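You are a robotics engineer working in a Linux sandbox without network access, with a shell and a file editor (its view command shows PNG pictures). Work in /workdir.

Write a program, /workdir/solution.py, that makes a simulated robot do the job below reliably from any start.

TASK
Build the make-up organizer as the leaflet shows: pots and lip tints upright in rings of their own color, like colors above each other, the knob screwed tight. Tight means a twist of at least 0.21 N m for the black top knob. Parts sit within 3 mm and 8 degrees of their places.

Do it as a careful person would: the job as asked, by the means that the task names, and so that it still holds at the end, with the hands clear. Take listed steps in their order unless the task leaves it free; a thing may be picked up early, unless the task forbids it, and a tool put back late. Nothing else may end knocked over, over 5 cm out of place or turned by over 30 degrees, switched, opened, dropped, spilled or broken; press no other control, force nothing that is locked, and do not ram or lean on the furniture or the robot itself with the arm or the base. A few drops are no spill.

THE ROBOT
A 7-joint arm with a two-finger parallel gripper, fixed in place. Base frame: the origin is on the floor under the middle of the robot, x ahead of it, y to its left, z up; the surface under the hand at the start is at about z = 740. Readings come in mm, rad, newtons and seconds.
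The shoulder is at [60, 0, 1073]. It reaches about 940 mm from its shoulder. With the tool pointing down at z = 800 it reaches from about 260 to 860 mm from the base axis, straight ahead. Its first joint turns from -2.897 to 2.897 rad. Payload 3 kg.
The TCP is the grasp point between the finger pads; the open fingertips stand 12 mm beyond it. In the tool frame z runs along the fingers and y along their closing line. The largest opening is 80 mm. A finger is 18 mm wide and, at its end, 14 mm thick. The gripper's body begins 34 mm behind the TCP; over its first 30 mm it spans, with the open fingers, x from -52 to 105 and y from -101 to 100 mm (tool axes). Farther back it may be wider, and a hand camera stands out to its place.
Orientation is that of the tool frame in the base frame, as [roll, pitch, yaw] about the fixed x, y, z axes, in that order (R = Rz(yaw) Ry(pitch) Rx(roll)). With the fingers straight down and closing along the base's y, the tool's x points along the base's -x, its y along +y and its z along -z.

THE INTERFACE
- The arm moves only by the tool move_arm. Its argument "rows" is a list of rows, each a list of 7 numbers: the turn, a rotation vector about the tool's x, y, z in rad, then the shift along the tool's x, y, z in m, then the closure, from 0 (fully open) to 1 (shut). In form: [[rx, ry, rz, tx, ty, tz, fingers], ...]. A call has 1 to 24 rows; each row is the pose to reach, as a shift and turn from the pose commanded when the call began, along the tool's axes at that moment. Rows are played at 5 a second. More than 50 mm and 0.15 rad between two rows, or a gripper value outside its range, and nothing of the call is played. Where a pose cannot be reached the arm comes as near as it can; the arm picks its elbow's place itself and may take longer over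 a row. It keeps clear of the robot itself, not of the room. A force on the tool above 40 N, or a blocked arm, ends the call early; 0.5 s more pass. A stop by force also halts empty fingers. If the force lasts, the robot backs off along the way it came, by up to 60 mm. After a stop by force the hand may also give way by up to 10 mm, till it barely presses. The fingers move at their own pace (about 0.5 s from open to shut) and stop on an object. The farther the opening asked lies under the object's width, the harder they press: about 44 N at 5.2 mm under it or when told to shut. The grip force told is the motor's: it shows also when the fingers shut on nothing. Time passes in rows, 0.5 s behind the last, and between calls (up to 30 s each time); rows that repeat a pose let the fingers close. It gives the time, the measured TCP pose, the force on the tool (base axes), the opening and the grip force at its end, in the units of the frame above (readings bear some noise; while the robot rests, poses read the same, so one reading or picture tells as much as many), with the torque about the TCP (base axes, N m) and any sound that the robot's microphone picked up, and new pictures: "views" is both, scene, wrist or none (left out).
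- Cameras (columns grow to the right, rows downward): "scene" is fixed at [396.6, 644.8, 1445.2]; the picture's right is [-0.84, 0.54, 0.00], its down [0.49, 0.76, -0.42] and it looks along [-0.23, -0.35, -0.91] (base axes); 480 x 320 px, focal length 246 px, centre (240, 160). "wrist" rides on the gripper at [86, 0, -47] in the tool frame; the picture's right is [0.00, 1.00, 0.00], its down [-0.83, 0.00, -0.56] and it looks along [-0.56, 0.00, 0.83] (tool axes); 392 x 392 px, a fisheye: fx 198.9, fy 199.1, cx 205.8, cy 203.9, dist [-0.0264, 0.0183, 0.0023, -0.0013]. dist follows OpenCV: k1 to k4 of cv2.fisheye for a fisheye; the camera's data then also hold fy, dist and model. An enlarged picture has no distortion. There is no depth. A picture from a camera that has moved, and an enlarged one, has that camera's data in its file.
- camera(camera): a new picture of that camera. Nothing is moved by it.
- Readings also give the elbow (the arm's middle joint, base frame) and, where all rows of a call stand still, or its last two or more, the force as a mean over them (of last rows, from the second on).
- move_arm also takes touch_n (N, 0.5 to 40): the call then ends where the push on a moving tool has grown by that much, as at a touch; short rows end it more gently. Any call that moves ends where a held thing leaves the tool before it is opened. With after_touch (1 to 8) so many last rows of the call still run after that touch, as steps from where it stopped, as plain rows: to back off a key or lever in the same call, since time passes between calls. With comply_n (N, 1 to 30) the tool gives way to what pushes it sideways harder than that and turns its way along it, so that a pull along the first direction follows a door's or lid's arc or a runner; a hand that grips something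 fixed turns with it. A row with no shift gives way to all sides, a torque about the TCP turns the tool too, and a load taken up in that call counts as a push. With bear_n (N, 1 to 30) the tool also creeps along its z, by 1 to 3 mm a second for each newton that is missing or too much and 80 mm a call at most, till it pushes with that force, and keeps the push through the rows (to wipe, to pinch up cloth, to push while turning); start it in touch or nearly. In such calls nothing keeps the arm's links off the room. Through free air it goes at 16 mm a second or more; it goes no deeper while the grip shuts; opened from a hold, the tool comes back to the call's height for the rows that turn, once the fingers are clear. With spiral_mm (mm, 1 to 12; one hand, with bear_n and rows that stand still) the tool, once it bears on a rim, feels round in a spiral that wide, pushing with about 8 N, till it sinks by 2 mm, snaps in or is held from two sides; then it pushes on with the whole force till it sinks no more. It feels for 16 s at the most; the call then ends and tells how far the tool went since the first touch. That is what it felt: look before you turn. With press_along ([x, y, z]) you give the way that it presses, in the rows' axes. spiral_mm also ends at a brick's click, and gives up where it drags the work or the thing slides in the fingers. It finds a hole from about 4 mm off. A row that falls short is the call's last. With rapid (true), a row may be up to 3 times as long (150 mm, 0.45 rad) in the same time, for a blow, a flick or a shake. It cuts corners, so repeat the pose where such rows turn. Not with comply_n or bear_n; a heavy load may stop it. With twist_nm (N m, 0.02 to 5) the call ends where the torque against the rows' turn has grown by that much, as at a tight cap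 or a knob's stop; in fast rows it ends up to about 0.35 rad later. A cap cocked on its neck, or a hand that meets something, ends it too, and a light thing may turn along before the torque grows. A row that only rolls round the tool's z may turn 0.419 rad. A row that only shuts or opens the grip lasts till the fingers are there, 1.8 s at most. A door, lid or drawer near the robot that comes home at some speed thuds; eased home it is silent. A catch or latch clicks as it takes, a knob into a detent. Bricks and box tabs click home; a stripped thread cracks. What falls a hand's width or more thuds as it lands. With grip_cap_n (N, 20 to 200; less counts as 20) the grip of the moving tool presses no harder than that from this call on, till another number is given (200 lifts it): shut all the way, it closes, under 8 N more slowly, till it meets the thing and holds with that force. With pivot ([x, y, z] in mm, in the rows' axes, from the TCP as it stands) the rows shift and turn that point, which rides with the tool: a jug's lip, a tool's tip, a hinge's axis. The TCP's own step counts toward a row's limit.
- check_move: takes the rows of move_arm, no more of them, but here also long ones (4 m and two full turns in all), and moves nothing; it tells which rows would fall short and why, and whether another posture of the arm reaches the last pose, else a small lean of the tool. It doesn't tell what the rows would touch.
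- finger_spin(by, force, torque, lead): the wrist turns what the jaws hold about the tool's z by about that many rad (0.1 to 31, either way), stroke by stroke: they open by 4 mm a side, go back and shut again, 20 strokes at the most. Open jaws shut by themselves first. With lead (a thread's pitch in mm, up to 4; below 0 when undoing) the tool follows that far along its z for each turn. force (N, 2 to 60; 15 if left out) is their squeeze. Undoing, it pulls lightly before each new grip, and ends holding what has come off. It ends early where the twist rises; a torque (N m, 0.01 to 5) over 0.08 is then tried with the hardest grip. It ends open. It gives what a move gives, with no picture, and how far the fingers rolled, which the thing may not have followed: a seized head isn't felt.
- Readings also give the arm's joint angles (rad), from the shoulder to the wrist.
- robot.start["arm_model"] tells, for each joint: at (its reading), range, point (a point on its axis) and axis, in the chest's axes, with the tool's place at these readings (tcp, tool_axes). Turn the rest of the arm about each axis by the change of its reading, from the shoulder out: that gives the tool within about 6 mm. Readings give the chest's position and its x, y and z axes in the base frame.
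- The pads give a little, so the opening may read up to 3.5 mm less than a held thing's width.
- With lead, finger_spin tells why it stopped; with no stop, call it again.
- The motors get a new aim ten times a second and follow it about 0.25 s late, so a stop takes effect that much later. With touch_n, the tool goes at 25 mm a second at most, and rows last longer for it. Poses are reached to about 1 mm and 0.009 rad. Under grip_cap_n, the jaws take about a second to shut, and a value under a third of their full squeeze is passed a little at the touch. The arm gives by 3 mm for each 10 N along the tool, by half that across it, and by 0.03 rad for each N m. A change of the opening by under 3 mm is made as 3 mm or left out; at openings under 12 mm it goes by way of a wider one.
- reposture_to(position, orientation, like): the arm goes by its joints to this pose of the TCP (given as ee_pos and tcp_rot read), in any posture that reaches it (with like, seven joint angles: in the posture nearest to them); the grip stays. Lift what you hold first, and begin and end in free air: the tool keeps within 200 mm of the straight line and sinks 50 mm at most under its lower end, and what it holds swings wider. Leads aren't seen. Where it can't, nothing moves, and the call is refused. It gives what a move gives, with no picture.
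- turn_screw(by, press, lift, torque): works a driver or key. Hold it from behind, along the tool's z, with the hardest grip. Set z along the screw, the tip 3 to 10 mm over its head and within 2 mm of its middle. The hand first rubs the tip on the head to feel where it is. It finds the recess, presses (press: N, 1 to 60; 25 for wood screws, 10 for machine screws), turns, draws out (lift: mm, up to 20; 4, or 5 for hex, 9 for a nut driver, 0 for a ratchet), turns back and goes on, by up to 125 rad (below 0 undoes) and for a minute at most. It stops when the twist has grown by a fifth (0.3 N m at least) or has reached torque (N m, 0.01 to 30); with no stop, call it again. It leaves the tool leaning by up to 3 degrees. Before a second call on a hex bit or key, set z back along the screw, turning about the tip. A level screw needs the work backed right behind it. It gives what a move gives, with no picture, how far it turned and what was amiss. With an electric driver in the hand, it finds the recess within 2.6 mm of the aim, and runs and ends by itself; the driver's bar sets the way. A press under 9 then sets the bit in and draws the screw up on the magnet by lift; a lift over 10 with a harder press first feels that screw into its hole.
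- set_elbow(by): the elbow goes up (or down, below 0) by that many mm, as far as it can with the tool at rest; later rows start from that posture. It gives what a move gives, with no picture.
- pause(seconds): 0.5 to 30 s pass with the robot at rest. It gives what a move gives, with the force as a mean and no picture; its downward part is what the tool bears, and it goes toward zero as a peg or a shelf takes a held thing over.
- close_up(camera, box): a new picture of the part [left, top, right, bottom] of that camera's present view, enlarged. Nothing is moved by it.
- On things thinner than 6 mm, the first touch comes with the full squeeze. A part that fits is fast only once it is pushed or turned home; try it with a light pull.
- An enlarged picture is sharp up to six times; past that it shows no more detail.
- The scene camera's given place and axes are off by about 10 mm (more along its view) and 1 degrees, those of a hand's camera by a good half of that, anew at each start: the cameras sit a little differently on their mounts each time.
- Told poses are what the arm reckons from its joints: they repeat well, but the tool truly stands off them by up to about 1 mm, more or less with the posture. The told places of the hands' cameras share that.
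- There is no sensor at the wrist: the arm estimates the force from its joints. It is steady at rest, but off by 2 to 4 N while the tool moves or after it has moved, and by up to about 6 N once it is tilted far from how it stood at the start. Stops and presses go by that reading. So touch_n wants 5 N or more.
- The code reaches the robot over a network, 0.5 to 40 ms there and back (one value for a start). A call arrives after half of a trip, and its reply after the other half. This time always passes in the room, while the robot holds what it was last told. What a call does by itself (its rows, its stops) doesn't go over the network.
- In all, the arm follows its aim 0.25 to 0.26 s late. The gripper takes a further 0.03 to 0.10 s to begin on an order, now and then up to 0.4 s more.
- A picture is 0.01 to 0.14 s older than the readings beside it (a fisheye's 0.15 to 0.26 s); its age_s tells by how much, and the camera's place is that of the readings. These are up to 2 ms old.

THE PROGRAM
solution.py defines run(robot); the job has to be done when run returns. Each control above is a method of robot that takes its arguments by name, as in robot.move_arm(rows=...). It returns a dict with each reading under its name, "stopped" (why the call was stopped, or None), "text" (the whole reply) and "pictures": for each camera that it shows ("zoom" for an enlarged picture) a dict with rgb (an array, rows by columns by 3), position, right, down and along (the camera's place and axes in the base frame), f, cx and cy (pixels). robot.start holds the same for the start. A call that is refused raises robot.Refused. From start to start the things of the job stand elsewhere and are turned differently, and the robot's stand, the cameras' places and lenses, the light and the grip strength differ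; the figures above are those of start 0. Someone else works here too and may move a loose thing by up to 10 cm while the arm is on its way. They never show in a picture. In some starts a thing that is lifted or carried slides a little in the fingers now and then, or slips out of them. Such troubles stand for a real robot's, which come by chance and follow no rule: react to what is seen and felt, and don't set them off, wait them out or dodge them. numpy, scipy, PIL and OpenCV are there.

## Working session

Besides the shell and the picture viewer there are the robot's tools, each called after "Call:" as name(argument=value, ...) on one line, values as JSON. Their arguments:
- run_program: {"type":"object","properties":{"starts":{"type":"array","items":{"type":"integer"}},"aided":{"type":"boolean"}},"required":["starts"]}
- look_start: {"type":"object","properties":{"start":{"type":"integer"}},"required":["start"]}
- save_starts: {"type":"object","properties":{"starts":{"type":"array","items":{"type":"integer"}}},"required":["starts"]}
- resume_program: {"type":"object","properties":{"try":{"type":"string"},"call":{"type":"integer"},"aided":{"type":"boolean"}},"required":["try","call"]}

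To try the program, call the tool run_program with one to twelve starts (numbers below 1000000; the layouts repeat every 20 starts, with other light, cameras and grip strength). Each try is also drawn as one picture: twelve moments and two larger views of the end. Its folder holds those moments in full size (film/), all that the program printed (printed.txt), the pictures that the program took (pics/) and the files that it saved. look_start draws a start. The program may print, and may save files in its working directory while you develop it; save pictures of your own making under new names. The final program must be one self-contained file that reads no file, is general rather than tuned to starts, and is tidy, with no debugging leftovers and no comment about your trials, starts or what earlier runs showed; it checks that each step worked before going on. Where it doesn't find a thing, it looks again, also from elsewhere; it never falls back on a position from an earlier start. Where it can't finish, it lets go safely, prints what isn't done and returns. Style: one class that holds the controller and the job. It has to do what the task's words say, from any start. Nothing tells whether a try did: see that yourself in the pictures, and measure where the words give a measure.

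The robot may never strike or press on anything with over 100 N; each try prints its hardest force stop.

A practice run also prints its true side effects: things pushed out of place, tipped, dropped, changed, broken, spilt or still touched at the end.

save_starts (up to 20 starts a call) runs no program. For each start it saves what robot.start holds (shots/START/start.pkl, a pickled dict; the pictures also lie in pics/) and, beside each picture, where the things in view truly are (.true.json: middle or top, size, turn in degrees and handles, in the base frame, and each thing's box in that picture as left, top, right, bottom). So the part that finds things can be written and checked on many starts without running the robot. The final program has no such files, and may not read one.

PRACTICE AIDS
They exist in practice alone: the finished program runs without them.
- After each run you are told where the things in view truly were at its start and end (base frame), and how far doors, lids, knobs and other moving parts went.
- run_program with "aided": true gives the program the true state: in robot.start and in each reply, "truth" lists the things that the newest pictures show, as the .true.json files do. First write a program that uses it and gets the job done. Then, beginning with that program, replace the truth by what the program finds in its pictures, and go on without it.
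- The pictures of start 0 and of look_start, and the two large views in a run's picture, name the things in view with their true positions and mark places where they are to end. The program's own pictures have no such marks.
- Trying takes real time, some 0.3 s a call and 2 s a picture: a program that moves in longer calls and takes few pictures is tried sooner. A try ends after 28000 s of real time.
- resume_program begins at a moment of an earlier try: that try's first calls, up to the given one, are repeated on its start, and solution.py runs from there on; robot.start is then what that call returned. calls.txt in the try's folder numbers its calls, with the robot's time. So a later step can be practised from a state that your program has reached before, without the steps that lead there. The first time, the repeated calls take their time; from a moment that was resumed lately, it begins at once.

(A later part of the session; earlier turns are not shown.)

```bash
cd /workdir && cat src/g_job.py
```

```text
    # ------------------------------------------------------------ handling

    def take(self, part, grip):
        """Comes over the part, sees that it is still there, and grips it. A part that shows badly from
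        here is believed when it has been found on the same spot again."""
        self.travel(raised(part.pose @ grip.pose, 45), grip.gape)
        placed = self.confirm(part, part.pose)
        if placed is None and not any(apart(doubt, part.pose)[0] < 3 for doubt in self.doubts):
            self.doubts.append(part.pose)
            part.pose = None
            raise RuntimeError(f'the {part.name} is not where it was')
        placed = part.pose if placed is None else placed
        by_edges = part.flat and abs(grip.pose[1, 1]) < 0.5
        pick = raised(placed @ grip.pose, -1.2 * by_edges)
        self.go(raised(pick, 30), rest=0)
        blocked = self.go(pick, 10, 1, touch_n=8) and self.tool()[2, 3] > pick[2, 3] + 2.5
        if not blocked:
            self.set_jaws(0)
        opening = self.reading['opening']
        if blocked or not min(grip.width, part.size[1]) - (3 if part.flat else 4) < opening < grip.width + 2.5:
            self.set_jaws(grip.gape)
            self.misses.append(pick)
            for other in self.parts:
                if other is part or not other.done and other.pose is not None and apart(other.pose, placed)[0] < 70:
                    other.pose = None
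            raise RuntimeError(f'the fingers missed the {part.name}')
        held = inv(self.tool()) @ placed
        held[1, 3] = 0
        square = abs(part.size - opening).argmin() if part.flat else abs(held[1, :3]).argmax()
        if not part.flat and abs(held[1, 2]) < 0.7:
            held[:3, :3] = swing(held[:3, 2], unit(held[:3, 2] * (1, 0, 1))) @ held[:3, :3]
        else:
            held[:3, :3] = swing(held[:3, square], np.array([0, np.copysign(1, held[1, square]), 0])) @ held[:3, :3]
        if part.flat:
            grip.width = part.size[square]
        grip.pose, grip.settled, grip.opening = inv(held), inv(held), opening
        self.held, self.grip, part.pose, part.done = part, grip, None, False

    def lift(self, height):
        """Lifts the held part, and tells whether it came along. A knob stays if its thread has caught."""
        if self.held.kind == 'knob' and self.go(raised(self.aim, 8), 2, 0, touch_n=8):
            return False
        self.go(raised(self.aim, height), 9, 0)
        return True

    def gauge(self, picture):
        """Measures how the part sits in the fingers, and tells whether it has slid."""
        part, tool = self.held, self.tool()
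        held, solids = inv(self.grip.settled), self.obstacles()
        views = self.views([picture], solids)

        def fitted(start, freedom, reaches):
            placed, support = self.fit(part.shape, start, views, solids, np.array(freedom), reaches, tool[:3, :3])
            aside = np.linalg.norm((placed @ self.grip.settled - tool)[:2, 3])
            looks = self.match(part.shape, placed[None], views)[0]
            unlikely = np.clip(aside - 1.5, 0, 4) * 0.03 + max(apart(placed, tool @ held)[1] - 0.6, 0) / 2
            return support + looks / 3 - unlikely, placed

        score, placed = fitted(tool @ held, (0.4, 0.4, 0.4, 0.005, 0.004, 0.005), (1.5, 1.2, 1))
        slides = self.random.normal(size=(900, 3)) * (4, 5, 0.1)
        slides[600:, 2] = np.linspace(-1.3, 1.3, 300)
        tries = tool @ np.array([nudge((x, 0, z, 0, pitch, 0)) for x, z, pitch in slides]) @ held
        drops, pitches = (range(0, 33, 4), (-0.6, -0.3, 0, 0.3, 0.6)) if part.kind == 'tint' else ((0, 4, 8, 12), [0])
        starts = [tool @ nudge((0, 0, 0, 0, pitch, 0)) @ inv(tool) @ raised(tool @ held, -drop)
                  for drop, pitch in product(drops, pitches)]
        starts += list(tries[np.argsort(-self.match(part.shape, tries, views))[:6 if score > 0.7 else 30]])
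        better, shifted = max((fitted(start, (3, 0.4, 4, 0.005, 0.08, 0.005), (4, 3, 2, 1.2, 1)) for start in starts),
                           key=lambda result: result[0])
        has_slid = better > score + 0.07 and np.dot(apart(shifted, placed), (1, 30)) > 1.8
        self.grip.pose = inv(shifted if has_slid else placed) @ tool
        if has_slid:
            self.grip.settled = self.grip.pose
        return has_slid

    def hover(self, stance):
        """Brings the part over its berth, allowing for how it sits in the fingers. Gives the stance
        that is still to be had, the part's pose in it, and a picture of both. A round part that has
        slid far is no longer held well enough to go into its place."""
        part, first = self.held, inv(self.grip.pose)
        for _ in range(4):
            if stance == 'place' and part.round and apart(inv(self.grip.pose), first)[0] > 15:
                stance = 'stand'
            ladder = (*part.stances[part.stances.index(stance):], 'stand')
            stance, tool = next(((s, tool) for s in ladder for tool in [self.berth(part, self.grip, s)[1]]
                                 if tool is not None), (stance, None))
            if tool is None:
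                raise RuntimeError(f'there is no room to put the {part.name} down')
            target = tool @ inv(self.grip.pose)
            self.travel(raised(tool, 16 + (part.entry - part.level + part.size[2] / 2 if stance == 'place' else 4)))
            points = carry(self.aim @ inv(self.grip.pose), part.shape.points)
            picture = self.snap(np.vstack([points, points - 18 * UP]), 26 if part.round else 14)
            if not self.gauge(picture):
                break
        return stance, target, picture

    def align(self, target, picture):
        """The target as the picture shows it, which is free of the arm's own errors."""
        part = self.held
        solids = self.obstacles() + self.solids_of(part, self.tool() @ inv(self.grip.pose))
        form, start = self.landmark()
        found = self.fit(form, start, [picture], solids, np.array([0.8, 0.8, 0.3, 1e-3, 1e-3, 0.004]), (2, 1.2, 1))[0]
        return pose((found @ inv(start) @ target)[:3, 3], found[:3, :3] @ start[:3, :3].T @ target[:3, :3])

    def height_over(self, target):
        return (self.tool() @ inv(self.grip.pose))[2, 3] - target[2, 3]

    def lower(self, target):
        """Lowers the part till it stands at the target's height or something keeps it up. Tells how high it stays."""
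        height = self.height_over(target)
        for _ in range(4):
            self.go(raised(self.aim, -height - 2.5), 3, touch_n=7)
            before, height = height, self.height_over(target)
            if height < 2.5 or height > before - 1.5:
                break
        return height

    def push_upright(self, part, propped):
        """Pushes the lower edge of a propped part to the board's rim, so that the part rises upright."""
        rim = RIM[np.linalg.norm(RIM[:, :3, 3] - propped[:3, 3], axis=1).argmin()]
        tool = self.pusher(rim, self.obstacles())
        if tool is not None and self.reachable(tool):
            self.travel(raised(tool, 45), 50)
            self.go(raised(tool, 10), 10, 0, touch_n=8)
            self.go(raised(tool, -5), 2, touch_n=5)
            self.go(raised(self.tool(), 1.5), 1)
            self.go(pose(-33 * rim[:3, 1]) @ self.aim, 2, touch_n=10)
            self.go(pose(8 * rim[:3, 1] + 2 * UP) @ self.aim, 2, 0)
            self.go(raised(self.aim, 60), 15)
        return rim @ pose((0, 2.5, TABLE + part.size[2] / 2))

    def feel_in(self):
        """Lets the tool feel round for the opening, and push the part in."""
        self.reading = self.robot.move_arm(rows=self.rows([self.aim] * 2), views='none', bear_n=9, spiral_mm=4,
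                                           press_along=(-self.aim[2, :3]).tolist())
        self.aim = self.tool()

    def insert(self, target):
        """Lowers the part into its place, or the knob onto its thread, and tells whether it went in."""
        part = self.held
        rise = part.entry - part.level + part.size[2] / 2 + 3
        self.settle(raised(target @ self.grip.pose, rise), part.size[0] / 2 * (not part.round))
        seat = raised(target, THREAD * (part.kind == 'knob'))
        if self.lower(seat) > 2.5 and not part.flat:
            self.feel_in()
        return self.height_over(seat) < (8 if part.flat else 2.5) or not self.lift(rise + 13 - self.height_over(target))

    def tighten(self):
        """Grips the knob anew on its axis and screws it down. Tells whether it is tight."""
        middle, self.held = self.held.seen, None
        self.set_jaws(self.grip.width + 10)
        untwist = np.clip(self.reading['joint angles'][6] + 1.4, -2.8, 2.8)
        self.settle(pose(middle + 7 * UP, downward(np.arctan2(-self.aim[0, 1], self.aim[1, 1]) + untwist)))
        for _ in range(5):
            self.reading = self.robot.finger_spin(by=31, force=25, torque=0.33, lead=1.25)
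            self.aim, self.opening = self.tool(), self.reading['opening']
            if 'torque' in (self.reading['stopped'] or '') and self.reading['fingers rolled'] < 1:
                return True
        return False

    def let_go(self):
        """Opens the fingers and rises."""
        self.held = None
        self.set_jaws(max(self.grip.width + 7, self.reading['opening']))
        self.play(self.line(raised(self.aim, 20), 10) + [raised(self.aim, 35)] + [raised(self.aim, 50)] * 3)

    def deliver(self, stance):
        """Puts the held part in its place, or down on a free spot."""
        for count, shift in enumerate((*SHIFTS[:None if self.held.flat else 4], None)):
            if count == 3:
                self.track_base()
            stance, target, picture = self.hover(stance if shift or stance != 'place' else 'stand')
            if stance != 'place':
                self.go(raised(self.aim, -self.height_over(target) - 6), 4, touch_n=6)
                break
            if self.insert(self.align(target, picture) @ pose((*shift, 0))):
                break
        self.leave(stance, target)

    def leave(self, stance, target):
        """Lets go of the part where it has arrived, and looks at how it came to rest."""
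        part = self.held
        part.seen = (self.tool() @ inv(self.grip.pose))[:3, 3]
        screwed = part.kind == 'knob' and stance == 'place'
        firm = not screwed or self.tighten()
        self.let_go()
        if screwed:
            self.track_base()
            target = self.places(part)[0]
        if stance == 'prop':
            target = self.push_upright(part, target)
        placed = self.confirm(part, target) if stance == 'place' else None
        if placed is not None:
            self.note(part, placed)
        if placed is None or not self.in_place(part):
            if stance == 'place':
                self.track_base()
            self.look_for(part, part.seen, 25, [target])
        part.done = stance == 'place' and firm and part.pose is not None and self.in_place(part)

    # ------------------------------------------------------------ the job

    def move(self, part, stance):
        grip = self.plan(part, stance)
        if grip:
            self.take(part, grip)
            if self.lift(30):
                self.deliver(stance)
            else:
                self.leave('place', None)
        return bool(grip)

    def drag(self, part):
        """Pushes or draws a part that lies too near to other things into the open, with the shut fingers."""
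        shift, tool, rise = self.plan_drag(part)
        if shift is None:
            return False
        self.travel(raised(tool, 25), 0)
        if self.go(raised(tool, -6), 5, touch_n=5):
            self.go(raised(self.tool(), rise))
            self.go(pose(shift + 6 * unit(shift)) @ self.aim, 2, 2, touch_n=20 if rise > 0 else 12)
        self.go(raised(self.aim, 40), 10)
        self.set_jaws(80)
        self.track_base()
        self.look_for(part, part.seen + shift / 2, 40)
        return True

    def advance(self, parts):
        """Takes one of the parts a step nearer to its place, or else clears room round it."""
        for part in self.parts:
            if part.pose is None and (part.seen is not None or any(part is other for other in parts)):
                self.find(part)
        for part in parts:
            if part.kind != 'knob' and part.pose[2, 2] > 0.8 and self.in_place(part):
                part.done = True
                return
        on_base = [part for part in parts if abs(carry(part.pose, part.shape.points)[:, :2]).max(1).min() < 90]
        for group in (on_base, parts):
            for rung in range(4):
                if any((rung or part.pose[2, 2] > 0.8) and self.move(part, stance)
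                       for part in group for stance in part.stances[rung:rung + 1]):
                    return
            if any(self.drag(part) for part in group):
                return
        others = [other for other in self.parts if other.round and not other.done and other.kind != parts[0].kind
                  and other.pose is not None and apart(other.pose, parts[0].pose)[0] < 170]
        for other in sorted(others, key=lambda other: apart(other.pose, parts[0].pose)[0]):
            if any(self.move(other, stance) for stance in other.stances[1:]):
                return
        parts[0].pose = None
        raise RuntimeError(f'the {parts[0].name} cannot be gripped')

    def back_off(self):
        """After a step that went wrong: rises, and puts down what is still in the fingers."""
        if not self.held and self.reading['opening'] > self.opening + 3:
            self.set_jaws(min(self.reading['opening'] + 7, 80))
        if self.tool()[2, 3] < 200:
            self.go(raised(self.tool(), 40), 15)
        if self.held:
            self.deliver('stand')

    def pursue(self, open_task):
        """Works on the parts of which the test is true, until there are none."""
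        troubled = False
        for _ in range(45):
            try:
                if troubled:
                    self.back_off()
                    self.track_base()
                troubled, parts = False, list(filter(open_task, self.parts))
                if not parts:
                    return
                self.advance(parts)
            except (RuntimeError, ValueError, self.robot.Refused) as trouble:
                print(f'Trying again: {trouble}.')
                troubled = True
        raise LookupError(f'the {parts[0].name} would not go in')

    def inspect(self):
        """Looks the top of the organizer over, and takes back what does not stand in its place."""
        pictures = self.look_around((0, 0, 100), 230, 90, 3, (-0.2, 0.1))
        for part in self.parts:
            if part.kind in ('knob', 'tint'):
                solids = self.obstacles(part)
                score, placed = self.rate(part, part.pose, self.views(pictures, solids), solids)
                self.note(part, placed)
                if score < SURE or not self.in_place(part):
                    part.done = self.look_for(part, part.seen, 25) and self.in_place(part)

    def build(self):
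        self.survey(self.find_site())
        if any(part.pose is None for part in self.parts):
            self.survey([], (0.05, 0.35), ZONES + OUTSKIRTS)
        self.pursue(lambda part: part.kind in SQUAT and part.pose is not None and part.pose[2, 2] <= 0.8)
        for kind in KINDS:
            self.pursue(lambda part: part.kind == kind and not part.done)
        self.inspect()
        self.pursue(lambda part: not part.done)

    def give_up(self):
        """Sets down whatever is still in the fingers, and lifts the hand clear."""
        for step in (self.back_off, lambda: self.held and self.go(raised(self.aim, -250), 5, touch_n=5),
                     lambda: self.held and self.let_go(), lambda: self.go(raised(self.aim, 60))):
            try:
                step()
            except (RuntimeError, ValueError, self.robot.Refused) as trouble:
                print(f'While stopping: {trouble}.')

    def work(self):
        try:
            self.build()
        except (LookupError, RuntimeError, ValueError, self.robot.Refused) as trouble:
            print(f'Stopping: {trouble}.')
            self.give_up()
        missing = [part.name for part in self.parts if not part.done]
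        print(f'Not done: {", ".join(missing)}.' if missing else 'The organizer is built.')


def run(robot):
    Organizer(robot).work()
```

```bash
cd /workdir && cat src/a_geom.py src/b_model.py
```

```text
"""Builds the make-up organizer: rails, dividers, pots, tier, collar, knob and lip tints.

Lengths are in mm, angles in rad. The job is planned in the site frame: its origin lies on the
work board under the middle of the organizer, x points away from the robot and z up.
"""
from contextlib import suppress
from itertools import product
from types import SimpleNamespace as Record

import cv2
import numpy as np
from scipy import ndimage
from scipy.spatial.transform import Rotation

UP = np.array([0.0, 0.0, 1.0])


# ---------------------------------------------------------------- geometry

def pose(position=(0, 0, 0), rotation=np.eye(3)):
    """One pose, or many."""
    matrix = np.zeros(np.broadcast_shapes(np.shape(position)[:-1], np.shape(rotation)[:-2]) + (4, 4))
    matrix[..., :3, :3], matrix[..., :3, 3], matrix[..., 3, 3] = rotation, position, 1
    return matrix


def turn(vector):
    return Rotation.from_rotvec(vector).as_matrix()


def turn_of(rotation):
    return Rotation.from_matrix(rotation).as_rotvec()


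def yaw(angle):
    c, s = np.cos(angle), np.sin(angle)
    return np.array([[c, -s, 0], [s, c, 0], [0, 0, 1]])


def nudge(x):
    """The pose for six numbers: a shift and a rotation vector."""
    return pose(x[:3], turn(x[3:6]))


def inv(matrix):
    return pose(-matrix[:3, 3] @ matrix[:3, :3], matrix[:3, :3].T)


def carry(matrix, points):
    """The points as moved by a pose, or by each of many poses."""
    moved = np.asarray(points) @ np.swapaxes(matrix[..., :3, :3], -1, -2)
    return moved + (matrix[:3, 3] if matrix.ndim == 2 else matrix[..., None, :3, 3])


def unit(vector):
    return vector / np.maximum(np.linalg.norm(vector, axis=-1, keepdims=True), 1e-9)


def wrap(angle, middle=0.0):
    return (angle - middle + np.pi) % (2 * np.pi) + middle - np.pi


def swing(a, b):
    """The smallest rotation that takes the unit vector a to b."""
    axis = np.cross(a, b)
    if np.linalg.norm(axis) < 1e-7 and a @ b < 0:
        axis = 1e-9 * unit(np.cross(a, [0.3, 0.8, 0.5]))
    return turn(axis / max(np.linalg.norm(axis), 1e-12) * np.arctan2(np.linalg.norm(axis), a @ b))


def downward(heading, lean=0.0):
    """Tool axes with the fingers down and the camera facing heading; a lean lifts the camera."""
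    return yaw(heading) @ turn([0, lean, 0]) @ np.diag([-1.0, 1.0, -1.0])


def block(x, y, z, angle=0.0, rounding=0.0):
    """A solid from its three ranges, turned about the z axis, with rounded upright edges."""
    middle = yaw(angle)[:2, :2] @ [np.mean(x), np.mean(y)]
    return [*middle, angle, np.ptp(x) / 2, np.ptp(y) / 2, rounding, min(z), max(z)]


def drum(x, y, radius, z):
    return [x, y, 0.0, radius, radius, radius, min(z), max(z)]


def slid(solids, matrix):
    """The solids as moved by a level shift and turn."""
    return [[*carry(matrix, [x, y, 0])[:2], angle + np.arctan2(matrix[1, 0], matrix[0, 0]), *rest]
            for x, y, angle, *rest in solids]


def in_solids(points, solids):
    """The x and y of each point in the axes of each solid."""
    dx, dy = points[:, None, 0] - solids[:, 0], points[:, None, 1] - solids[:, 1]
    c, s = np.cos(solids[:, 2]), np.sin(solids[:, 2])
    return dx * c + dy * s, dy * c - dx * s


def beside(points, solids):
    """The level distance of each point from each solid's outline, negative inside."""
    x, y = in_solids(points, solids)
    x, y = abs(x) - solids[:, 3] + solids[:, 5], abs(y) - solids[:, 4] + solids[:, 5]
    return np.hypot(x.clip(0), y.clip(0)) + np.minimum(np.maximum(x, y), 0) - solids[:, 5]


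def free_run(eye, points, solids):
    """The share of the way from the eye to each point that lies before the first solid."""
    solids = np.asarray(solids, float)
    half = np.c_[solids[:, 3:5] - 0.2 * solids[:, 5:6], (solids[:, 7] - solids[:, 6]) / 2] - 0.2
    enter, leave = 0.0, np.inf
    for size, start, end in zip(half.T, *[(*in_solids(p, solids), p[:, 2:] - solids[:, 6:].mean(1))
                                          for p in (eye[None], points)]):
        ray = np.where(abs(end - start) < 1e-9, 1e-9, end - start)
        a, b = (-size - start) / ray, (size - start) / ray
        enter, leave = np.maximum(enter, np.minimum(a, b)), np.minimum(leave, np.maximum(a, b))
    return np.where(leave > enter, enter, np.inf).min(1)


def gaps(points, solids, cap=15.0):
    """The distance of each point from the nearest solid, all taken to reach down to the floor."""
    flat = points.reshape(-1, 3)
    low, high = flat.min(0) - cap, flat.max(0) + cap
    x, y, z = flat.T.copy()
    nearest = np.full(len(flat), float(cap))
    for solid in np.asarray(solids, float):
        span = abs(yaw(solid[2])[:2, :2]) @ solid[3:5]
        if solid[7] > low[2] and (solid[:2] + span > low[:2]).all() and (solid[:2] - span < high[:2]).all():
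            near = np.flatnonzero((z < solid[7] + cap) & (abs(x - solid[0]) < span[0] + cap)
                                  & (abs(y - solid[1]) < span[1] + cap))
            side, above = beside(flat[near], solid[None])[:, 0], z[near] - solid[7]
            gap = np.hypot(side.clip(0), above.clip(0)) + np.maximum(side, above).clip(None, 0)
            nearest[near] = np.minimum(nearest[near], gap)
    return nearest.reshape(points.shape[:-1])


def circle(count):
    angles = (np.arange(count) + 0.37) * 2 * np.pi / count
    return np.c_[np.cos(angles), np.sin(angles)]


def rectangle(length, width):
    return np.array([[1, -1], [1, 1], [-1, 1], [-1, -1]]) * [length / 2, width / 2]


def lattice(*axes):
    return np.stack(np.meshgrid(*axes, indexing='ij'), -1).reshape(-1, len(axes)).astype(float)


def shell(x, y, z, spacing):
    """Points on the faces of a box."""
    points = lattice(*[np.linspace(*r, int(np.ceil(np.ptp(r) / spacing)) + 1) for r in (x, y, z)])
    return points[((points == points.min(0)) | (points == points.max(0))).any(1)]


def raised(matrix, height):
    return pose((0, 0, height)) @ matrix


def between(start, end, shares):
    spin = turn_of(end[:3, :3] @ start[:3, :3].T)
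    return [pose(start[:3, 3] + s * (end[:3, 3] - start[:3, 3]), turn(s * spin) @ start[:3, :3]) for s in shares]


def apart(a, b):
    """The distance and the angle between two poses."""
    return np.linalg.norm(a[:3, 3] - b[:3, 3]), np.linalg.norm(turn_of(a[:3, :3] @ b[:3, :3].T))


def robust_step(jacobian, misses, prior, scale):
    """The step that explains the misses, outliers aside, and keeps prior + step near to zero."""
    step = np.zeros(len(prior))
    for _ in range(4):
        weighed = jacobian.T / (1 + ((jacobian @ step - misses) / scale) ** 2) / scale ** 2
        step = np.linalg.solve(weighed @ jacobian + np.eye(len(prior)), weighed @ misses - prior)
    return step


# ---------------------------------------------------------------- colors and shapes

COLORS = ('red', 'pink', 'purple', 'orange', 'white', 'black', 'brass', 'walnut', 'wood', 'plain')
WOOD, PLAIN = COLORS.index('wood'), COLORS.index('plain')
# The way in Lab space in which each ring color stands out from wood; all else is told by lightness.
CONTRAST = np.array([(0, 0.95, -0.3), (0, 0.45, -0.9), (0, 0.5, -0.86), (0, 0.75, 0.65)] + [(1, 0, 0)] * 6)


def likeness(hsv, board, on_table, beyond):
    """How well each pixel goes with each of COLORS, from -1 to 1. Before the table any brown is walnut;
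    before the leaflet and the floor, white and brown tell nothing."""
    hue, strength, light = cv2.split(hsv)
    hue = (hue + 180) % 360 - 180
    board_hue, board_strength = board[:2]

    def over(value, limit, soft):
        return np.clip((value - limit) / soft, -1, 1)

    def hues(low, high):
        return np.minimum(over(hue, low, 4), over(high, hue, 4))

    def every(*tests):
        return np.min(tests, 0)

    lit = over(light, 0.1, 0.04)
    glare = every(over(light, 0.85, 0.05), over(0.3, strength, 0.1)).clip(None, 0.2)
    sheen = every(over(light, 0.72, 0.05), over(strength, 0.02, 0.05)).clip(None, 0.05)
    pale = np.where(abs(hue - 20) < 50, board_strength - np.interp(light, (0.3, 0.5, 0.8, 1), (0, 0.07, 0.14, 0.22)),
                    np.where(abs(hue + 65) < 35, 0.06, 0.14))
    maps = [np.max([glare, every(hues(-28, 11), sheen), every(hues(-16, 11), over(strength, 0.55, 0.12), lit)], 0),
            np.maximum(glare, every(hues(-78, 3), over(strength, 0.04, 0.03), over(0.66, strength, 0.08),
                                    over(light, 0.22, 0.08))),
            np.max([glare, every(hues(-110, -55), sheen), every(hues(-110, -55), over(strength, 0.3, 0.1), lit)], 0),
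            np.max([glare, every(hues(board_hue + 3, 70), sheen), every(
                hues(12, 55), over(strength + (light - 0.8).clip(0), 0.66, 0.08), over(light, 0.25, 0.08))], 0),
            every(over(pale, strength, 0.08), over(light, 0.2, 0.08)),
            np.max([over(0.14, light, 0.05), every(over(0.2, strength, 0.1), 0.1 + 0.3 * over(0.45, light, 0.1)),
                    every(hues(-180, -60), over(0.4, strength, 0.1), over(0.5, light, 0.1)).clip(None, 0.5)], 0),
            np.max([glare, every(hues(10, 75), over(strength, 0.7, 0.1), lit), over(0.2, light, 0.05).clip(None, 0),
                    every(hues(board_hue + 6, 110), over(strength, 0.25, 0.1)).clip(None, 0.1)], 0),
            np.maximum(over(0.08, light, 0.03).clip(None, 0.2), every(
                over(board_hue + np.interp(light, (0.05, 0.16, 0.55, 1), (-11, -4.7, -4.7, 1)), hue, 1.7),
                over(hue, board_hue + np.interp(light, (0.1, 0.25), (-30, -17)), 4), over(strength, 0.2, 0.06)))]
    white, walnut = maps[COLORS.index('white')], maps[COLORS.index('walnut')]
    brown = every(hues(-20, 50), over(strength, 0.25, 0.08), over(0.4, light, 0.1))
    walnut[on_table] = np.maximum(walnut, brown)[on_table]
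    white[beyond], walnut[beyond] = white[beyond].clip(None, 0), walnut[beyond].clip(None, 0)
    return np.dstack(maps + [0 * hue] * 2).astype(np.float16)


def lathe(outline, profile, at=(0, 0)):
    """Edge and surface samples of a body. The profile gives, from the bottom up, rows of the
    outline's scale, the height, and the color of the face that follows."""
    scale, height = np.array([row[:2] for row in profile], float).T
    nodes = np.dstack([scale[:, None, None] * outline + at, np.tile(height[:, None], len(outline))])
    ahead = np.roll(nodes, -1, 1)
    area = np.cross(ahead[1:] - nodes[:-1], nodes[1:] - ahead[:-1]) / 2
    normal = unit(area)
    color = np.tile([[COLORS.index(row[2])] for row in profile[:-1]], len(outline))
    outer = np.tile(np.diff(height)[:, None] > -1e-6, len(outline))
    faces = np.dstack([normal, color, outer])
    edges = []
    for group in ((nodes[1:-1], ahead[1:-1], faces[1:], faces[:-1]),
                  (nodes[:-1], nodes[1:], np.roll(faces, 1, 1), faces)):
        for start, end, left, right in zip(*[a.reshape(-1, a.shape[-1]) for a in group]):
            along, bend = unit(end - start), left[:3] @ right[:3]
            sharp = bend < (0.75 if min(abs(left[2]), abs(right[2])) < 0.1 else 0.5)
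            fold = left[3] != right[3] or sharp and np.cross(left[:3], right[:3]) @ along > 0
            if fold or bend < 0.9999:
                length = np.linalg.norm(end - start)
                count = int(np.clip(length / 2.5, 6 if len(outline) == 4 and length > 3 else 1, 30))
                edges += [[*(start + share * (end - start)), *along, *left[:4], *right[:4], fold, left[4] * right[4]]
                          for share in np.linspace(0, 1, count + 2)[1:-1]]
    size = (np.linalg.norm(area, axis=2) * (color < WOOD) * outer).ravel()
    count = int(size.sum() / 4)
    i, j = np.divmod(np.searchsorted(np.cumsum(size), (np.arange(count) + 0.5) * 4), len(outline))
    u, v = np.random.default_rng(0).random((2, count, 1))
    points = (nodes[i, j] * u + ahead[i, j] * (1 - u)) * v + (nodes[i + 1, j] * u + ahead[i + 1, j] * (1 - u)) * (1 - v)
    return np.array(edges), np.c_[points, normal[i, j], color[i, j]]


def shape(*bodies, signed=False):
    """Bodies put together. A signed shape is of light wood and rings, lit from above."""
    edges, skin = [np.vstack(samples) for samples in zip(*bodies)]
    if signed:
        edges = edges[(edges[:, 9] != WOOD) | (edges[:, 8] > 0.9)]
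    skin = skin[np.random.default_rng(0).permutation(len(skin))[:220]]
    return Record(points=edges[:, :3], along=edges[:, 3:6], left=edges[:, 6:10], right=edges[:, 10:14],
                  fold=edges[:, 14] > 0, outer=edges[:, 15] > 0, signed=signed,
                  skin=skin[:, :3], normals=skin[:, 3:6], colors=skin[:, 6].astype(int))


def slab(length, width, z, color, at=(0, 0)):
    return lathe(rectangle(length, width), [(0, z[0], color), (1, z[0], color), (1, z[1], color), (0, z[1])], at)


# ---------------------------------------------------------------- the kit

# Heights over the board.
TABLE, PLATE, POST_TOP, TIER_SEAT, TENON_TOP, HUB_TOP, ROD_TOP = -12.0, 14.0, 46.0, 66.2, 87.0, 88.0, 113.0
# The corner of the base, and of the tier, in which each color has its ring.
CORNERS = {'red': (-1, -1), 'purple': (-1, 1), 'pink': (1, -1), 'orange': (1, 1)}
QUARTERS = np.arange(4) * np.pi / 2
POT_RING, TINT_RING = 42.0, 31.8
ROUND = circle(40)

BASE_BLOCKS = [block((-89.7, 89.7), (-89.7, 89.7), (0, PLATE)), block((-6.6, 6.6), (-6.6, 6.6), (0, TENON_TOP))] + [
    block(x, y, (0, top), angle) for angle in QUARTERS for x, y, top in (
        ((77, 89.4), (77, 89.4), POST_TOP), ((3.1, 13.3), (3.1, 13.3), TIER_SEAT),
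        ((60.4, 71.6), (3.1, 7.7), 26), ((60.4, 71.6), (-7.7, -3.1), 26))]
BASE_SOLIDS = BASE_BLOCKS + [drum(0, 0, 3, (0, ROD_TOP))] + [
    block(x, (70.8 * side, 77 * side), (0, POST_TOP), angle)
    for angle in QUARTERS for side in (1, -1) for x in ((72.9, 78), (84.2, 89.4))]
BASE = shape(*[slab(*(abs(yaw(b[2])[:2, :2]) @ b[3:5] * 2), b[6:], 'wood', b[:2]) for b in BASE_BLOCKS],
             *[lathe(ROUND, [(0, PLATE, 'plain'), (24.8, PLATE, c), (24.8, 18.7, c), (21.2, 18.7, c),
                             (21.2, 14.5, c), (0, 14.5)], np.multiply(at, POT_RING)) for c, at in CORNERS.items()],
             signed=True)
TIER_SOLIDS = np.array([drum(0, 0, 62.5, (-11, -7)), drum(0, 0, 16.7, (-7, 11))] + [
    drum(*np.multiply(at, TINT_RING), 13.5, (-7, 7.2)) for at in CORNERS.values()])
# Points that cover the tier's upper side, for when it lies aslant.
TIER_TOP = np.array([(*at, z) for x, y, _, outer, _, _, low, high in TIER_SOLIDS
                     for radius, z in [(r, high) for r in np.arange(outer - 4, 0, -9)] + [(outer - 4, low + 5)]
                     for at in (x, y) + radius * circle(int(radius * 0.7) + 3)])
ROWS = (145, 180, 215, 250)
# The middles of the slots in which the rails and dividers are supplied.
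HOLDERS = {'rail': [(65, y) for y in ROWS], 'divider': [(-90, y) for y in ROWS]}
# The table, and the work board with its tint rack, its pin and the clips that hold the rails and dividers.
BOARD_SOLIDS = [block((-2000, 2000), (-2000, 2000), (-100, TABLE)), block((-155, 155), (-270, 270), (TABLE, 0)),
                block((-152, -120), (-94, 94), (0, 20)), drum(135, 38, 4, (0, 12))] + [
    block((x - 5, x + 5), (y - 8.2, y + 8.2), (0, 12)) for x in (-108, -72, 15, 115) for y in ROWS]
GROUND = BOARD_SOLIDS[:2] + BASE_BLOCKS
CLIP_JAWS = [block((x - 5, x + 5), (y + 3.2 * side, y + 8.2 * side), (0, 12))
             for x in (-108, -72, 15, 115) for y in ROWS for side in (1, -1)]
# Where the hand camera looks for parts: on and round the board, then farther out.
ZONES = [(70, -220), (-130, -250), (-170, 0), (-60, 190), (140, 30)]
OUTSKIRTS = [(-40, 380), (-40, -420)]
EDGE = -230.0  # the table's near edge
OVERHANG = 6.5  # how far past the board's rim the middle of a propped part lies
THREAD = 6.3  # how far the knob goes down as it is screwed on
SURE = 0.38  # the score from which a find is believed
# Where a part is aimed, along and across it, at each new try to put it in.
SHIFTS = [(0, 0), (-1, 0), (1, 0), (0, 0), (0, 0.8), (0, -0.8), (2.2, 0.4), (-2.2, -0.4)]
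# The turns that leave a rail or divider as it was.
FLIPS = pose(rotation=turn(np.vstack([np.zeros(3), np.pi * np.eye(3)])))
# The ways in which a rough fit of one may be off: along its length, or rolled about a long edge.
NEAR_MISSES = [pose((shift, 0, 0)) for shift in np.arange(-45, 46, 6)] + [
    pose((0, 0, edge), turn([roll, 0, 0])) @ pose((0, 0, -edge))
    for edge in (-15, 0, 15) for roll in (-0.9, -0.45, 0.45, 0.9, 1.57)]

# For each kind: the stretch of its z axis along which the pads may press, the height of its middle
# when in place, the height at which it enters that place, and the slant from which it rights itself.
KINDS = {'rail': ((-15, 15), PLATE + 15, POST_TOP, 0), 'divider': ((-23, 23), PLATE + 23, TIER_SEAT, 0),
         'pot': ((-14, 15), PLATE + 16, 19.0, 0.3), 'tier': ((-7, 11), TIER_SEAT + 11, TENON_TOP, 0),
         'collar': ((-7, 7), HUB_TOP + 7, ROD_TOP, 0.45), 'knob': ((-7, 6.3), HUB_TOP + 25, ROD_TOP, 0.3),
         'tint': ((-33, 34), TIER_SEAT + 39, TIER_SEAT + 18.2, 0)}
# The kinds that look much the same however they lie.
SQUAT = ('collar', 'knob')
# How a part may be put down, from the goal back to the first step of righting it. A rail or divider that
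# has fallen flat may be propped on the board's rim and then pushed upright against it.
STANCES = {**dict.fromkeys(HOLDERS, ('place', 'stand', 'prop', 'lie')), 'tier': ('place', 'stand')}
# Poses along the board's rim, with y pointing off the board.
RIM = np.array([pose(rotation=yaw(angle)) @ pose((along, out, 0))
                for angle, half, out in zip(QUARTERS, (155, 270) * 2, (270, 155) * 2)
                for along in np.linspace(60 - half, half - 60, int(half / 12))])


def leaflet(foot, angle):
    """Steps that cover the leaflet, which leans back behind the board."""
    return [block((foot + 0.55 * z, foot + 400), (-500, 500), (TABLE + z, TABLE + z + 12), angle)
            for z in range(0, 264, 12)]


def kit():
    """The parts in the leaflet's order. The origin of each is its middle; width is that of the place to grip."""
    def part(kind, color, size, width, *bodies):
        stretch, level, entry, slant = KINDS[kind]
        flat = kind in HOLDERS
        return Record(kind=kind, color=color, name=f'{color} {kind}', size=np.array(size, float), width=width,
                      shape=shape(*bodies, signed=kind == 'tier'), stretch=stretch, level=level, entry=entry,
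                      stances=STANCES.get(kind, ('place', 'stand', 'lie', 'upend')),
                      slant=slant, flat=flat, round=not flat and kind != 'tier', pose=None, seen=None, done=False)

    def turned(kind, color, diameter, height, profile):
        return part(kind, color, (diameter, diameter, height), diameter,
                    lathe(ROUND, [(r, z - height / 2, *rest) for r, z, *rest in profile]))

    def plate(kind, color, length, height):
        top, short = height / 2, 1 - 3.4 / length
        profile = [(0, -top), (short, -top), (1, 1.7 - top), (1, top - 1.7), (short, top), (0, top)]
        return part(kind, color, (length, 5, height), 5,
                    lathe(rectangle(length, 5), [(*row, color) for row in profile]))

    parts = [plate('rail', 'walnut', 152, 30) for _ in range(4)] + [plate('divider', 'white', 69, 46) for _ in range(4)]
    parts += [turned('pot', c, 40, 32, [
        (0, 0, 'white'), (18.2, 0, 'white'), (20, 1.8, 'white'), (20, 19.5, c), (20, 31, c), (19.2, 32, c),
        (0, 32)]) for c in CORNERS]
    parts.append(part(
        'tier', 'purple', (125, 125, 22), 33.4,
        lathe(circle(60), [(0, -11, 'wood'), (62.5, -11, 'wood'), (62.5, -6.7, 'wood'), (0, -6.7)]),
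        lathe(ROUND, [(16.8, -6.7, 'wood'), (16.8, 10.9, 'wood'), (0, 10.9)]),
        lathe(rectangle(14.5, 14.5), [(1.1, 10.9, 'wood'), (1, 10.9, 'plain'), (0, 10.9)]),
        *[lathe(ROUND, [(0, -6.7, 'plain'), (13.4, -6.7, c), (13.4, 7.2, c), (9.8, 7.2, c), (9.8, 0)],
                np.multiply(at, TINT_RING)) for c, at in CORNERS.items()]))
    parts[-1].name = 'tier'
    parts.append(turned('collar', 'brass', 22, 14, [
        (0, 0, 'plain'), (3.5, 0, 'brass'), (11, 0, 'brass'), (11, 14, 'brass'), (3.5, 14, 'plain'), (0, 14)]))
    parts.append(turned('knob', 'black', 30, 22, [
        (0, 0, 'plain'), (4.25, 0, 'black'), (11, 0, 'plain'), (15, 3.9, 'black'), (15, 17, 'black'),
        (14, 18.6, 'black'), (8, 22, 'black'), (0, 22)]))
    parts += [turned('tint', c, 19, 70, [
        (0, 0, 'black'), (8.2, 0, 'black'), (9.45, 1.3, 'black'), (9.45, 26.2, 'plain'), (9.5, 31.1, c),
        (9.5, 69, c), (8.3, 70, c), (0, 70)]) for c in CORNERS]
    return parts
```

```bash
cd /workdir && cat src/c_hand.py; cat dev/off.py
```

```text
# ---------------------------------------------------------------- the hand

CAMERA, VIEW = np.array([86.0, 0, -47]), np.array([-0.56, 0, 0.83])
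HAND_BODY = np.vstack([
    shell((-28, 28), (-104, 104), (-100, -33), 9)[::2], shell((-28, 28), (-104, 104), (-34, -32), 6),
    shell((-54, -28), (-18, 18), (-80, -40), 6), shell((-46, 46), (-94, 46), (-190, -105), 22),
    carry(pose((91, 0, -61), turn([0, -0.59, 0])), shell((-14.5, 14.5), (-14.5, 14.5), (-14.5, 14.5), 6)),
    carry(pose((55, 0, -77), turn([0, -0.43, 0])), shell((-28, 28), (-9, 9), (-8, 8), 7))])
PAD = lattice(np.arange(-8.25, 9, 1.5), [0], np.arange(-8.25, 12, 1.5))


def hand_points(opening):
    """Points on the hand, in the tool frame."""
    finger = shell((-9.5, 9.5), (0, 14), (-33, 12), 4.8)
    finger[:, 1] = opening / 2 + finger[:, 1] * np.interp(finger[:, 2], (-20, -3), (26 / 14, 1))
    return np.vstack([finger, finger * [1, -1, 1], HAND_BODY])


def hand_solids(opening):
    """What of the hand stands in its camera's view, in the tool frame."""
    half = opening / 2
    return [block((-23, 23), (-102, 102), (-100, -34.5))] + [
        block((-11.5, 11.5), np.multiply(y, side), z) for side in (1, -1)
        for y, z in (((half - 1, half + 21), (-11, 14)), ((half + 3, half + 29), (-34, -7)))]


class Organizer:
    """The controller and the job. A step that goes wrong raises RuntimeError and is tried anew."""

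    def __init__(self, robot):
        self.robot = robot
        self.reading = robot.start
        self.site = pose((0, 0, 752))
        self.base, self.mount = np.eye(4), np.eye(4)
        self.board = (28.0, 0.46)
        self.aim = self.tool()
        self.opening, self.headroom = 80.0, 0.0
        self.fixtures, self.leaflet = [], []
        self.parts = kit()
        self.tier = next(part for part in self.parts if part.kind == 'tier')
        self.held = self.grip = None
        self.misses, self.doubts = [], []
        self.random = np.random.default_rng(0)

    # ------------------------------------------------------------ the arm

    def tool(self):
        rotation = Rotation.from_euler('xyz', self.reading['tcp_rot']).as_matrix()
        return inv(self.site) @ pose(self.reading['ee_pos'], rotation)

    def set_site(self, site):
        self.aim = inv(site) @ self.site @ self.aim
        self.site = site

    def shoulder(self):
        start = self.robot.start
        return carry(inv(self.site), np.add(start['chest position'], start['arm_model']['point'][0]))

    def arm_at(self, angles):
        """The tool's pose, the joints' axes and points on them, for each row of joint angles."""
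        model = self.robot.start['arm_model']
        frame = inv(self.site) @ pose(np.tile(self.robot.start['chest position'], (len(angles), 1)))
        axes, points = [], []
        for change, axis, point in zip((angles - model['at']).T, model['axis'], model['point']):
            axes.append(frame[:, :3, :3] @ axis)
            points.append(frame[:, :3, :3] @ point + frame[:, :3, 3])
            rotation = turn(np.outer(change, unit(np.array(axis))))
            frame = frame @ pose(point - rotation @ point, rotation)
        return frame @ pose(model['tcp'], np.transpose(model['tool_axes'])), np.stack(axes, 1), np.stack(points, 1)

    def postures(self, tools):
        """Elbow-up joint angles for the tool poses, and how far each keeps from the arm's limits."""
        tools = np.asarray(tools)
        limits = np.array(self.robot.start['arm_model']['range'])
        outward = (tools[:, :3, 3] - 200 * tools[:, :3, 2] - self.shoulder()) @ self.site[:3, :3].T
        across = tools[:, :3, 1] @ self.site[:3, :3].T
        angles = np.tile([0, 0.4, 0, 2.0, 0, 0.9, 0], (len(tools), 1))
        angles[:, 0] = np.arctan2(outward[:, 1], outward[:, 0])
        angles[:, 6] = wrap(angles[:, 0] - np.arctan2(-across[:, 0], across[:, 1]), limits[6].mean())
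        ease = np.array([1, 1, 0.3, 1, 0.6, 1, 1])
        for _ in range(16):
            now, axes, points = self.arm_at(angles)
            miss = np.c_[(tools - now)[:, :3, 3] / 300, turn_of(tools[:, :3, :3] @ now[:, :3, :3].swapaxes(1, 2))]
            effect = np.dstack([np.cross(axes, now[:, None, :3, 3] - points) / 300, axes]) * ease[:, None]
            damped = effect.swapaxes(1, 2) @ effect + 1e-4 * np.eye(6)
            step = ease * (effect @ np.linalg.solve(damped, miss[..., None]))[..., 0]
            angles += step / np.maximum(1, abs(step).max(1, keepdims=True) / 0.4)
        margins = np.c_[angles - limits[:, 0], limits[:, 1] - angles + [0, 0, 0, 0.1, 0, 0, 0], angles[:, 3] - 0.5,
                        1 - abs(angles[:, 2]), 2 - abs(angles[:, 4])]
        return angles, np.where(abs(miss).max(1) < 1e-3, margins.min(1), -1)

    def rows(self, poses):
        steps = inv(self.aim) @ np.asarray(poses)
        closure = np.full(len(steps), np.clip(1 - self.opening / 80, 0, 1))
        turns = turn_of(steps[:, :3, :3])
        for last, this in zip(turns, turns[1:]):
            this += unit(this) * 2 * np.pi * np.round((last - this) @ unit(this) / (2 * np.pi))
        return np.c_[turns, steps[:, :3, 3] / 1000, closure].tolist()

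    def play(self, poses, **options):
        """Plays the poses as rows and tells whether a touch, if one was asked for, ended them."""
        for first in range(0, len(poses), 20):
            way = np.array([self.aim, *poses[first:first + 20]])
            self.reading = self.robot.move_arm(rows=self.rows(way[1:]), views='none', **options)
            stopped, tool = self.reading['stopped'], self.tool()
            self.aim = way[-1]
            if stopped:
                fine = [p for a, b in zip(way, way[1:]) for p in between(a, b, np.linspace(0, 1, 21))]
                self.aim = min(fine, key=lambda p: np.dot(apart(p, tool), (1, 50)))
            distance, angle = apart(self.aim, tool)
            if distance > (8 if options else 4) or angle > 0.04:
                self.aim = tool
            if self.held and self.reading['opening'] < self.grip.opening - 2.5:
                lost, self.held = self.held, None
                lost.seen = (tool @ inv(self.grip.pose))[:3, 3]
                raise RuntimeError(f'the {lost.name} slipped out of the fingers')
            if stopped and 'touch_n' in options and ('as much as was asked' in stopped or 'force' in stopped):
                return True
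            if stopped or 'out of reach' in self.reading['text']:
                self.headroom = min(self.headroom + 25 * bool(stopped), 75)
                raise RuntimeError(f'a move was cut short: {stopped or "out of reach"}')
        return False

    def line(self, end, step=40.0, start=None):
        start = self.aim if start is None else start
        distance, angle = apart(start, end)
        count = int(max(distance / step, angle / 0.14)) + 1
        return between(start, end, np.arange(1, count + 1) / count)

    def go(self, end, step=40.0, rest=1, **options):
        return self.play(self.line(end, step) + [end] * rest, **options)

    def set_jaws(self, opening):
        """Moves the jaws. The jolt of their meeting a thing may end the call, which is then given once more."""
        self.opening = opening
        if self.play([self.aim] * 3, touch_n=40):
            self.play([self.aim] * 3)

    def settle(self, goal, lever=0.0):
        """Brings the tool to the goal in spite of the joints' friction, by coming in from the same
        side again and again. The lever is how far from the tool an error of angle matters."""
        side = np.cross(UP, unit(goal[:3, 3] - self.shoulder()))
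        offset = pose(2 * side + 7 * UP, turn(0.016 * UP + 0.012 * np.cross(side, UP)))
        aim = goal
        for _ in range(3):
            away = pose(aim[:3, 3] + offset[:3, 3], offset[:3, :3] @ aim[:3, :3])
            self.play(self.line(away) + [away] + between(away, aim, (0.55, 0.9, 1)))
            tool = self.tool()
            shift, spin = (goal - tool)[:3, 3], turn_of(goal[:3, :3] @ tool[:3, :3].T)
            if np.linalg.norm(shift[:2] + lever * np.cross(spin, -UP)[:2] / 3) < 0.3 and abs(spin[2]) * lever < 0.3:
                break
            aim = pose(self.aim[:3, 3] + 0.8 * shift, turn(0.8 * spin) @ self.aim[:3, :3])

    def route(self, start, end):
        """The poses of a way up, across over all that stands there, and down."""
        distance, angle = apart(start, end)
        (first, last), _ = self.postures([start, end])
        count = int(max(distance / 20, abs(last - first).max() / 0.09, angle / 0.09)) + 2
        shares = (1 - np.cos(np.linspace(0, np.pi, count + 1)))[:, None] / 2
        way = self.arm_at(first + shares * (last - first))[0]
        way[:, :3, 3] = start[:3, 3] + shares * (end - start)[:3, 3]
        way[0], way[-1] = start, end
        points = carry(way, self.load_points(max(self.opening, self.reading['opening'])))
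        lifts = np.zeros(len(way))
        floor = (55 if self.held else 85) + self.headroom
        while (low := (gaps(points + lifts[:, None, None] * UP, self.obstacles(self.held), 14).min(1) < 14)
               | (points[..., 2].min(1) + lifts < floor)).any():
            lifts += 6 * low
        heights = ndimage.maximum_filter1d(way[:, 2, 3] + lifts, 3)
        way[:, 2, 3] = np.minimum(np.maximum.accumulate(heights), np.maximum.accumulate(heights[::-1])[::-1])
        return [*way, end]

    def straighten(self):
        """Brings the elbow back up, high over the table, if it has swung aside."""
        angles = np.array(self.reading['joint angles'])
        if abs(angles[1]) < 0.15 or abs(self.postures([self.tool()])[0][0] - angles).max() < 0.65:
            return
        spot = self.aim[:3, 3]
        high = self.route(self.aim, pose((min(spot[0], 100), spot[1], max(spot[2], 260)), self.aim[:3, :3]))
        self.follow(high)
        goal, like = self.site @ self.aim, self.postures([self.aim])[0][0]
        orientation = Rotation.from_matrix(goal[:3, :3]).as_euler('xyz')
        with suppress(self.robot.Refused):
            self.reading = self.robot.reposture_to(position=goal[:3, 3].tolist(), orientation=orientation.tolist(),
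                                                   like=like.tolist())

    def follow(self, way):
        poses = []
        for stop in way[:-1]:
            poses += self.line(stop, start=poses[-1] if poses else None)
        self.play(poses + [poses[-1]] + self.line(way[-1], 25, poses[-1]) + [way[-1]] * 2)

    def travel(self, end, opening=None):
        self.straighten()
        way = self.route(self.aim, end)
        if opening is not None:
            if apart(way[0], self.aim)[0] > 1:
                self.go(way[0], rest=0)
            self.opening = opening
            way = self.route(self.aim, end)
        self.follow(way)

    def reachable(self, *tools):
        """Whether the robot itself finds that it can go through these poses."""
        self.straighten()
        way = []
        for end in tools:
            route = self.route(way[-1] if way else self.aim, end)
            way += [route[k] for k in np.linspace(0, len(route) - 2, 6).astype(int)] + [end]
        try:
            return 'short' not in self.robot.check_move(rows=self.rows(way))['text']
        except self.robot.Refused:
            return False

    # ------------------------------------------------------------ what stands in the way

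    @staticmethod
    def solids_of(part, placed):
        """Upright solids that hold the part at the given pose."""
        x, y, z = placed[:3, 3]
        if part.kind == 'tier' and placed[2, 2] > 0.998:
            return [drum(*carry(placed, (*solid[:2], 0))[:2], solid[3], z + solid[6:]) for solid in TIER_SOLIDS]
        if part.kind == 'tier':
            return [drum(*point[:2], 2, (point[2] - 8, point[2])) for point in carry(placed, TIER_TOP)]
        points = carry(placed, part.shape.points)
        heights = points[:, 2].min(), points[:, 2].max()
        if not part.flat and abs(placed[2, 2]) > 0.9:
            return [drum(x, y, np.linalg.norm(points[:, :2] - (x, y), axis=1).max(), heights)]
        along = placed[:, 0 if part.flat and abs(placed[2, 0]) < 0.9 else 2]
        angle = np.arctan2(along[1], along[0])
        local = points @ yaw(angle)
        return [block(*[(v.min(), v.max()) for v in local.T[:2]], heights, angle)]

    def loose_solids(self, but=None):
        return [solid for part in self.parts if part.pose is not None and part is not but
                for solid in self.solids_of(part, part.pose)]

    def obstacles(self, but=None):
        return self.fixtures + self.leaflet + self.loose_solids(but)

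    def load_points(self, opening):
        """Points on the hand and on what it holds, in the tool frame."""
        points = hand_points(opening)
        return np.vstack([points, carry(inv(self.grip.pose), self.held.shape.points[::2])]) if self.held else points
import pickle,sys,glob,time
sys.path.insert(0,'/workdir')
exec(''.join(open(f).read() for f in sorted(glob.glob('/workdir/src/*.py'))))
np.set_printoptions(precision=2,suppress=True,linewidth=170)
def load(i,calibrated=True):
    S,st,B=pickle.load(open(f'/workdir/data/s{i}.pkl','rb')); o=Organizer(Record(start=st)); P={}
    for p in S:
        if p['box'] is None: continue
        q=o.develop(p); q.tool=p['T']; q.opening=80; q.rgb=p['rgb']; P[p['name']]=q
    o.set_site(B); o.fixtures=BOARD_SOLIDS+BASE_SOLIDS
    if calibrated:
        o.quality=o.calibrate([P[n] for n in('a_0','b_0','c_0','d_0')])
    return o,P,st,B
def draw(o,p,items,solids=(),sc=2,reach=1.5,rgb=None):
    im=cv2.resize((p.rgb if rgb is None else rgb)[:,:,::-1],None,fx=sc,fy=sc,interpolation=cv2.INTER_CUBIC); E=inv(o.eye(p))
    for form,T in items:
        e=o.measure(p,form,T,reach,solids)
        for X,col in((e.points,(0,255,0)),(e.points+e.across*e.miss[:,None],(255,255,0))):
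            c=carry(E,X); u=(c[:,:2]/c[:,2:]*p.focal+p.centre)*sc
            for a,b in u.astype(int): cv2.circle(im,(a,b),1 if col[0]==0 else 0,col,-1)
    return im
def mont(ims,cols,out='/workdir/tmp/a.png'):
    ims=list(ims)
    while len(ims)%cols: ims.append(ims[0]*0)
    cv2.imwrite(out,np.vstack([np.hstack(ims[k:k+cols]) for k in range(0,len(ims),cols)]))
def revive(p):
    rgb=p.rgb.astype(np.float32)/255
    p.lab=cv2.GaussianBlur(cv2.cvtColor(rgb,cv2.COLOR_RGB2Lab),(0,0),0.7); p.hsv=cv2.cvtColor(cv2.GaussianBlur(rgb,(0,0),0.9),cv2.COLOR_RGB2HSV); return p
def blank(site,mount):
    o=Organizer(Record(start=pickle.load(open('/workdir/data/s0.pkl','rb'))[1])); o.set_site(site); o.mount=mount; o.fixtures=BOARD_SOLIDS+BASE_SOLIDS; return o
def part_of(o,name): return [p for p in o.parts if p.name==name][0]
def unpack(f):
    d=pickle.load(open(f,'rb')); st=d['state'] if 'state' in d else d; o=Organizer(Record(start=st['start']))
    for k in('site','mount','aim','opening','fixtures','reading','grip'): setattr(o,k,st[k])
    o.leaflet=st.get('leaflet') or o.fixtures[-22:]; o.base=st.get('base',np.eye(4)); o.fixtures=BOARD_SOLIDS+slid(BASE_SOLIDS,o.base)
    o.board=st['board'] if 'board' in st else old_board(f)
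    for p,q in zip(o.parts,st['parts']): vars(p).update(q)
    o.held=o.parts[st['held'][0]] if st['held'] else None
    for p in d.get('pictures',[]): p.rgb=cv2.imdecode(p.jpg,1); revive(p)
    return o,d.get('pictures'),d
def outline(o,p,items,sc=1.3,text=''):
    im=cv2.resize(p.rgb[:,:,::-1],None,fx=sc,fy=sc,interpolation=cv2.INTER_CUBIC); E=inv(o.eye(p)); p=o.views([p],[])[0]
    for form,T,col,solids in items:
        if T is None: continue
        e=o.measure(p,form,T,8,solids); c=carry(E,e.points); u=(c[:,:2]/c[:,2:]*p.focal+p.centre)*sc
        for a,b in u.astype(int): cv2.circle(im,(a,b),1,col,-1)
    cv2.putText(im,text,(3,14),0,.5,(0,255,255)); return im
_boards={}
def old_board(f):
    import os; r=os.path.dirname(f)
    if r not in _boards:
        _boards[r]=(28,.46); g=glob.glob(r+'/*_survey.pkl')
        if g:
            o,P,d=unpack(g[0]); b=lattice(np.r_[-115:-95:5, 95:120:5], np.arange(-120, 100, 8), [0])
            _boards[r]=np.median(np.vstack([w.hsv[v,u][s] for w in o.views(P[:7],o.fixtures) for v,u,s in [o.pixels(w,b)]]),0)
    return _boards[r]
```

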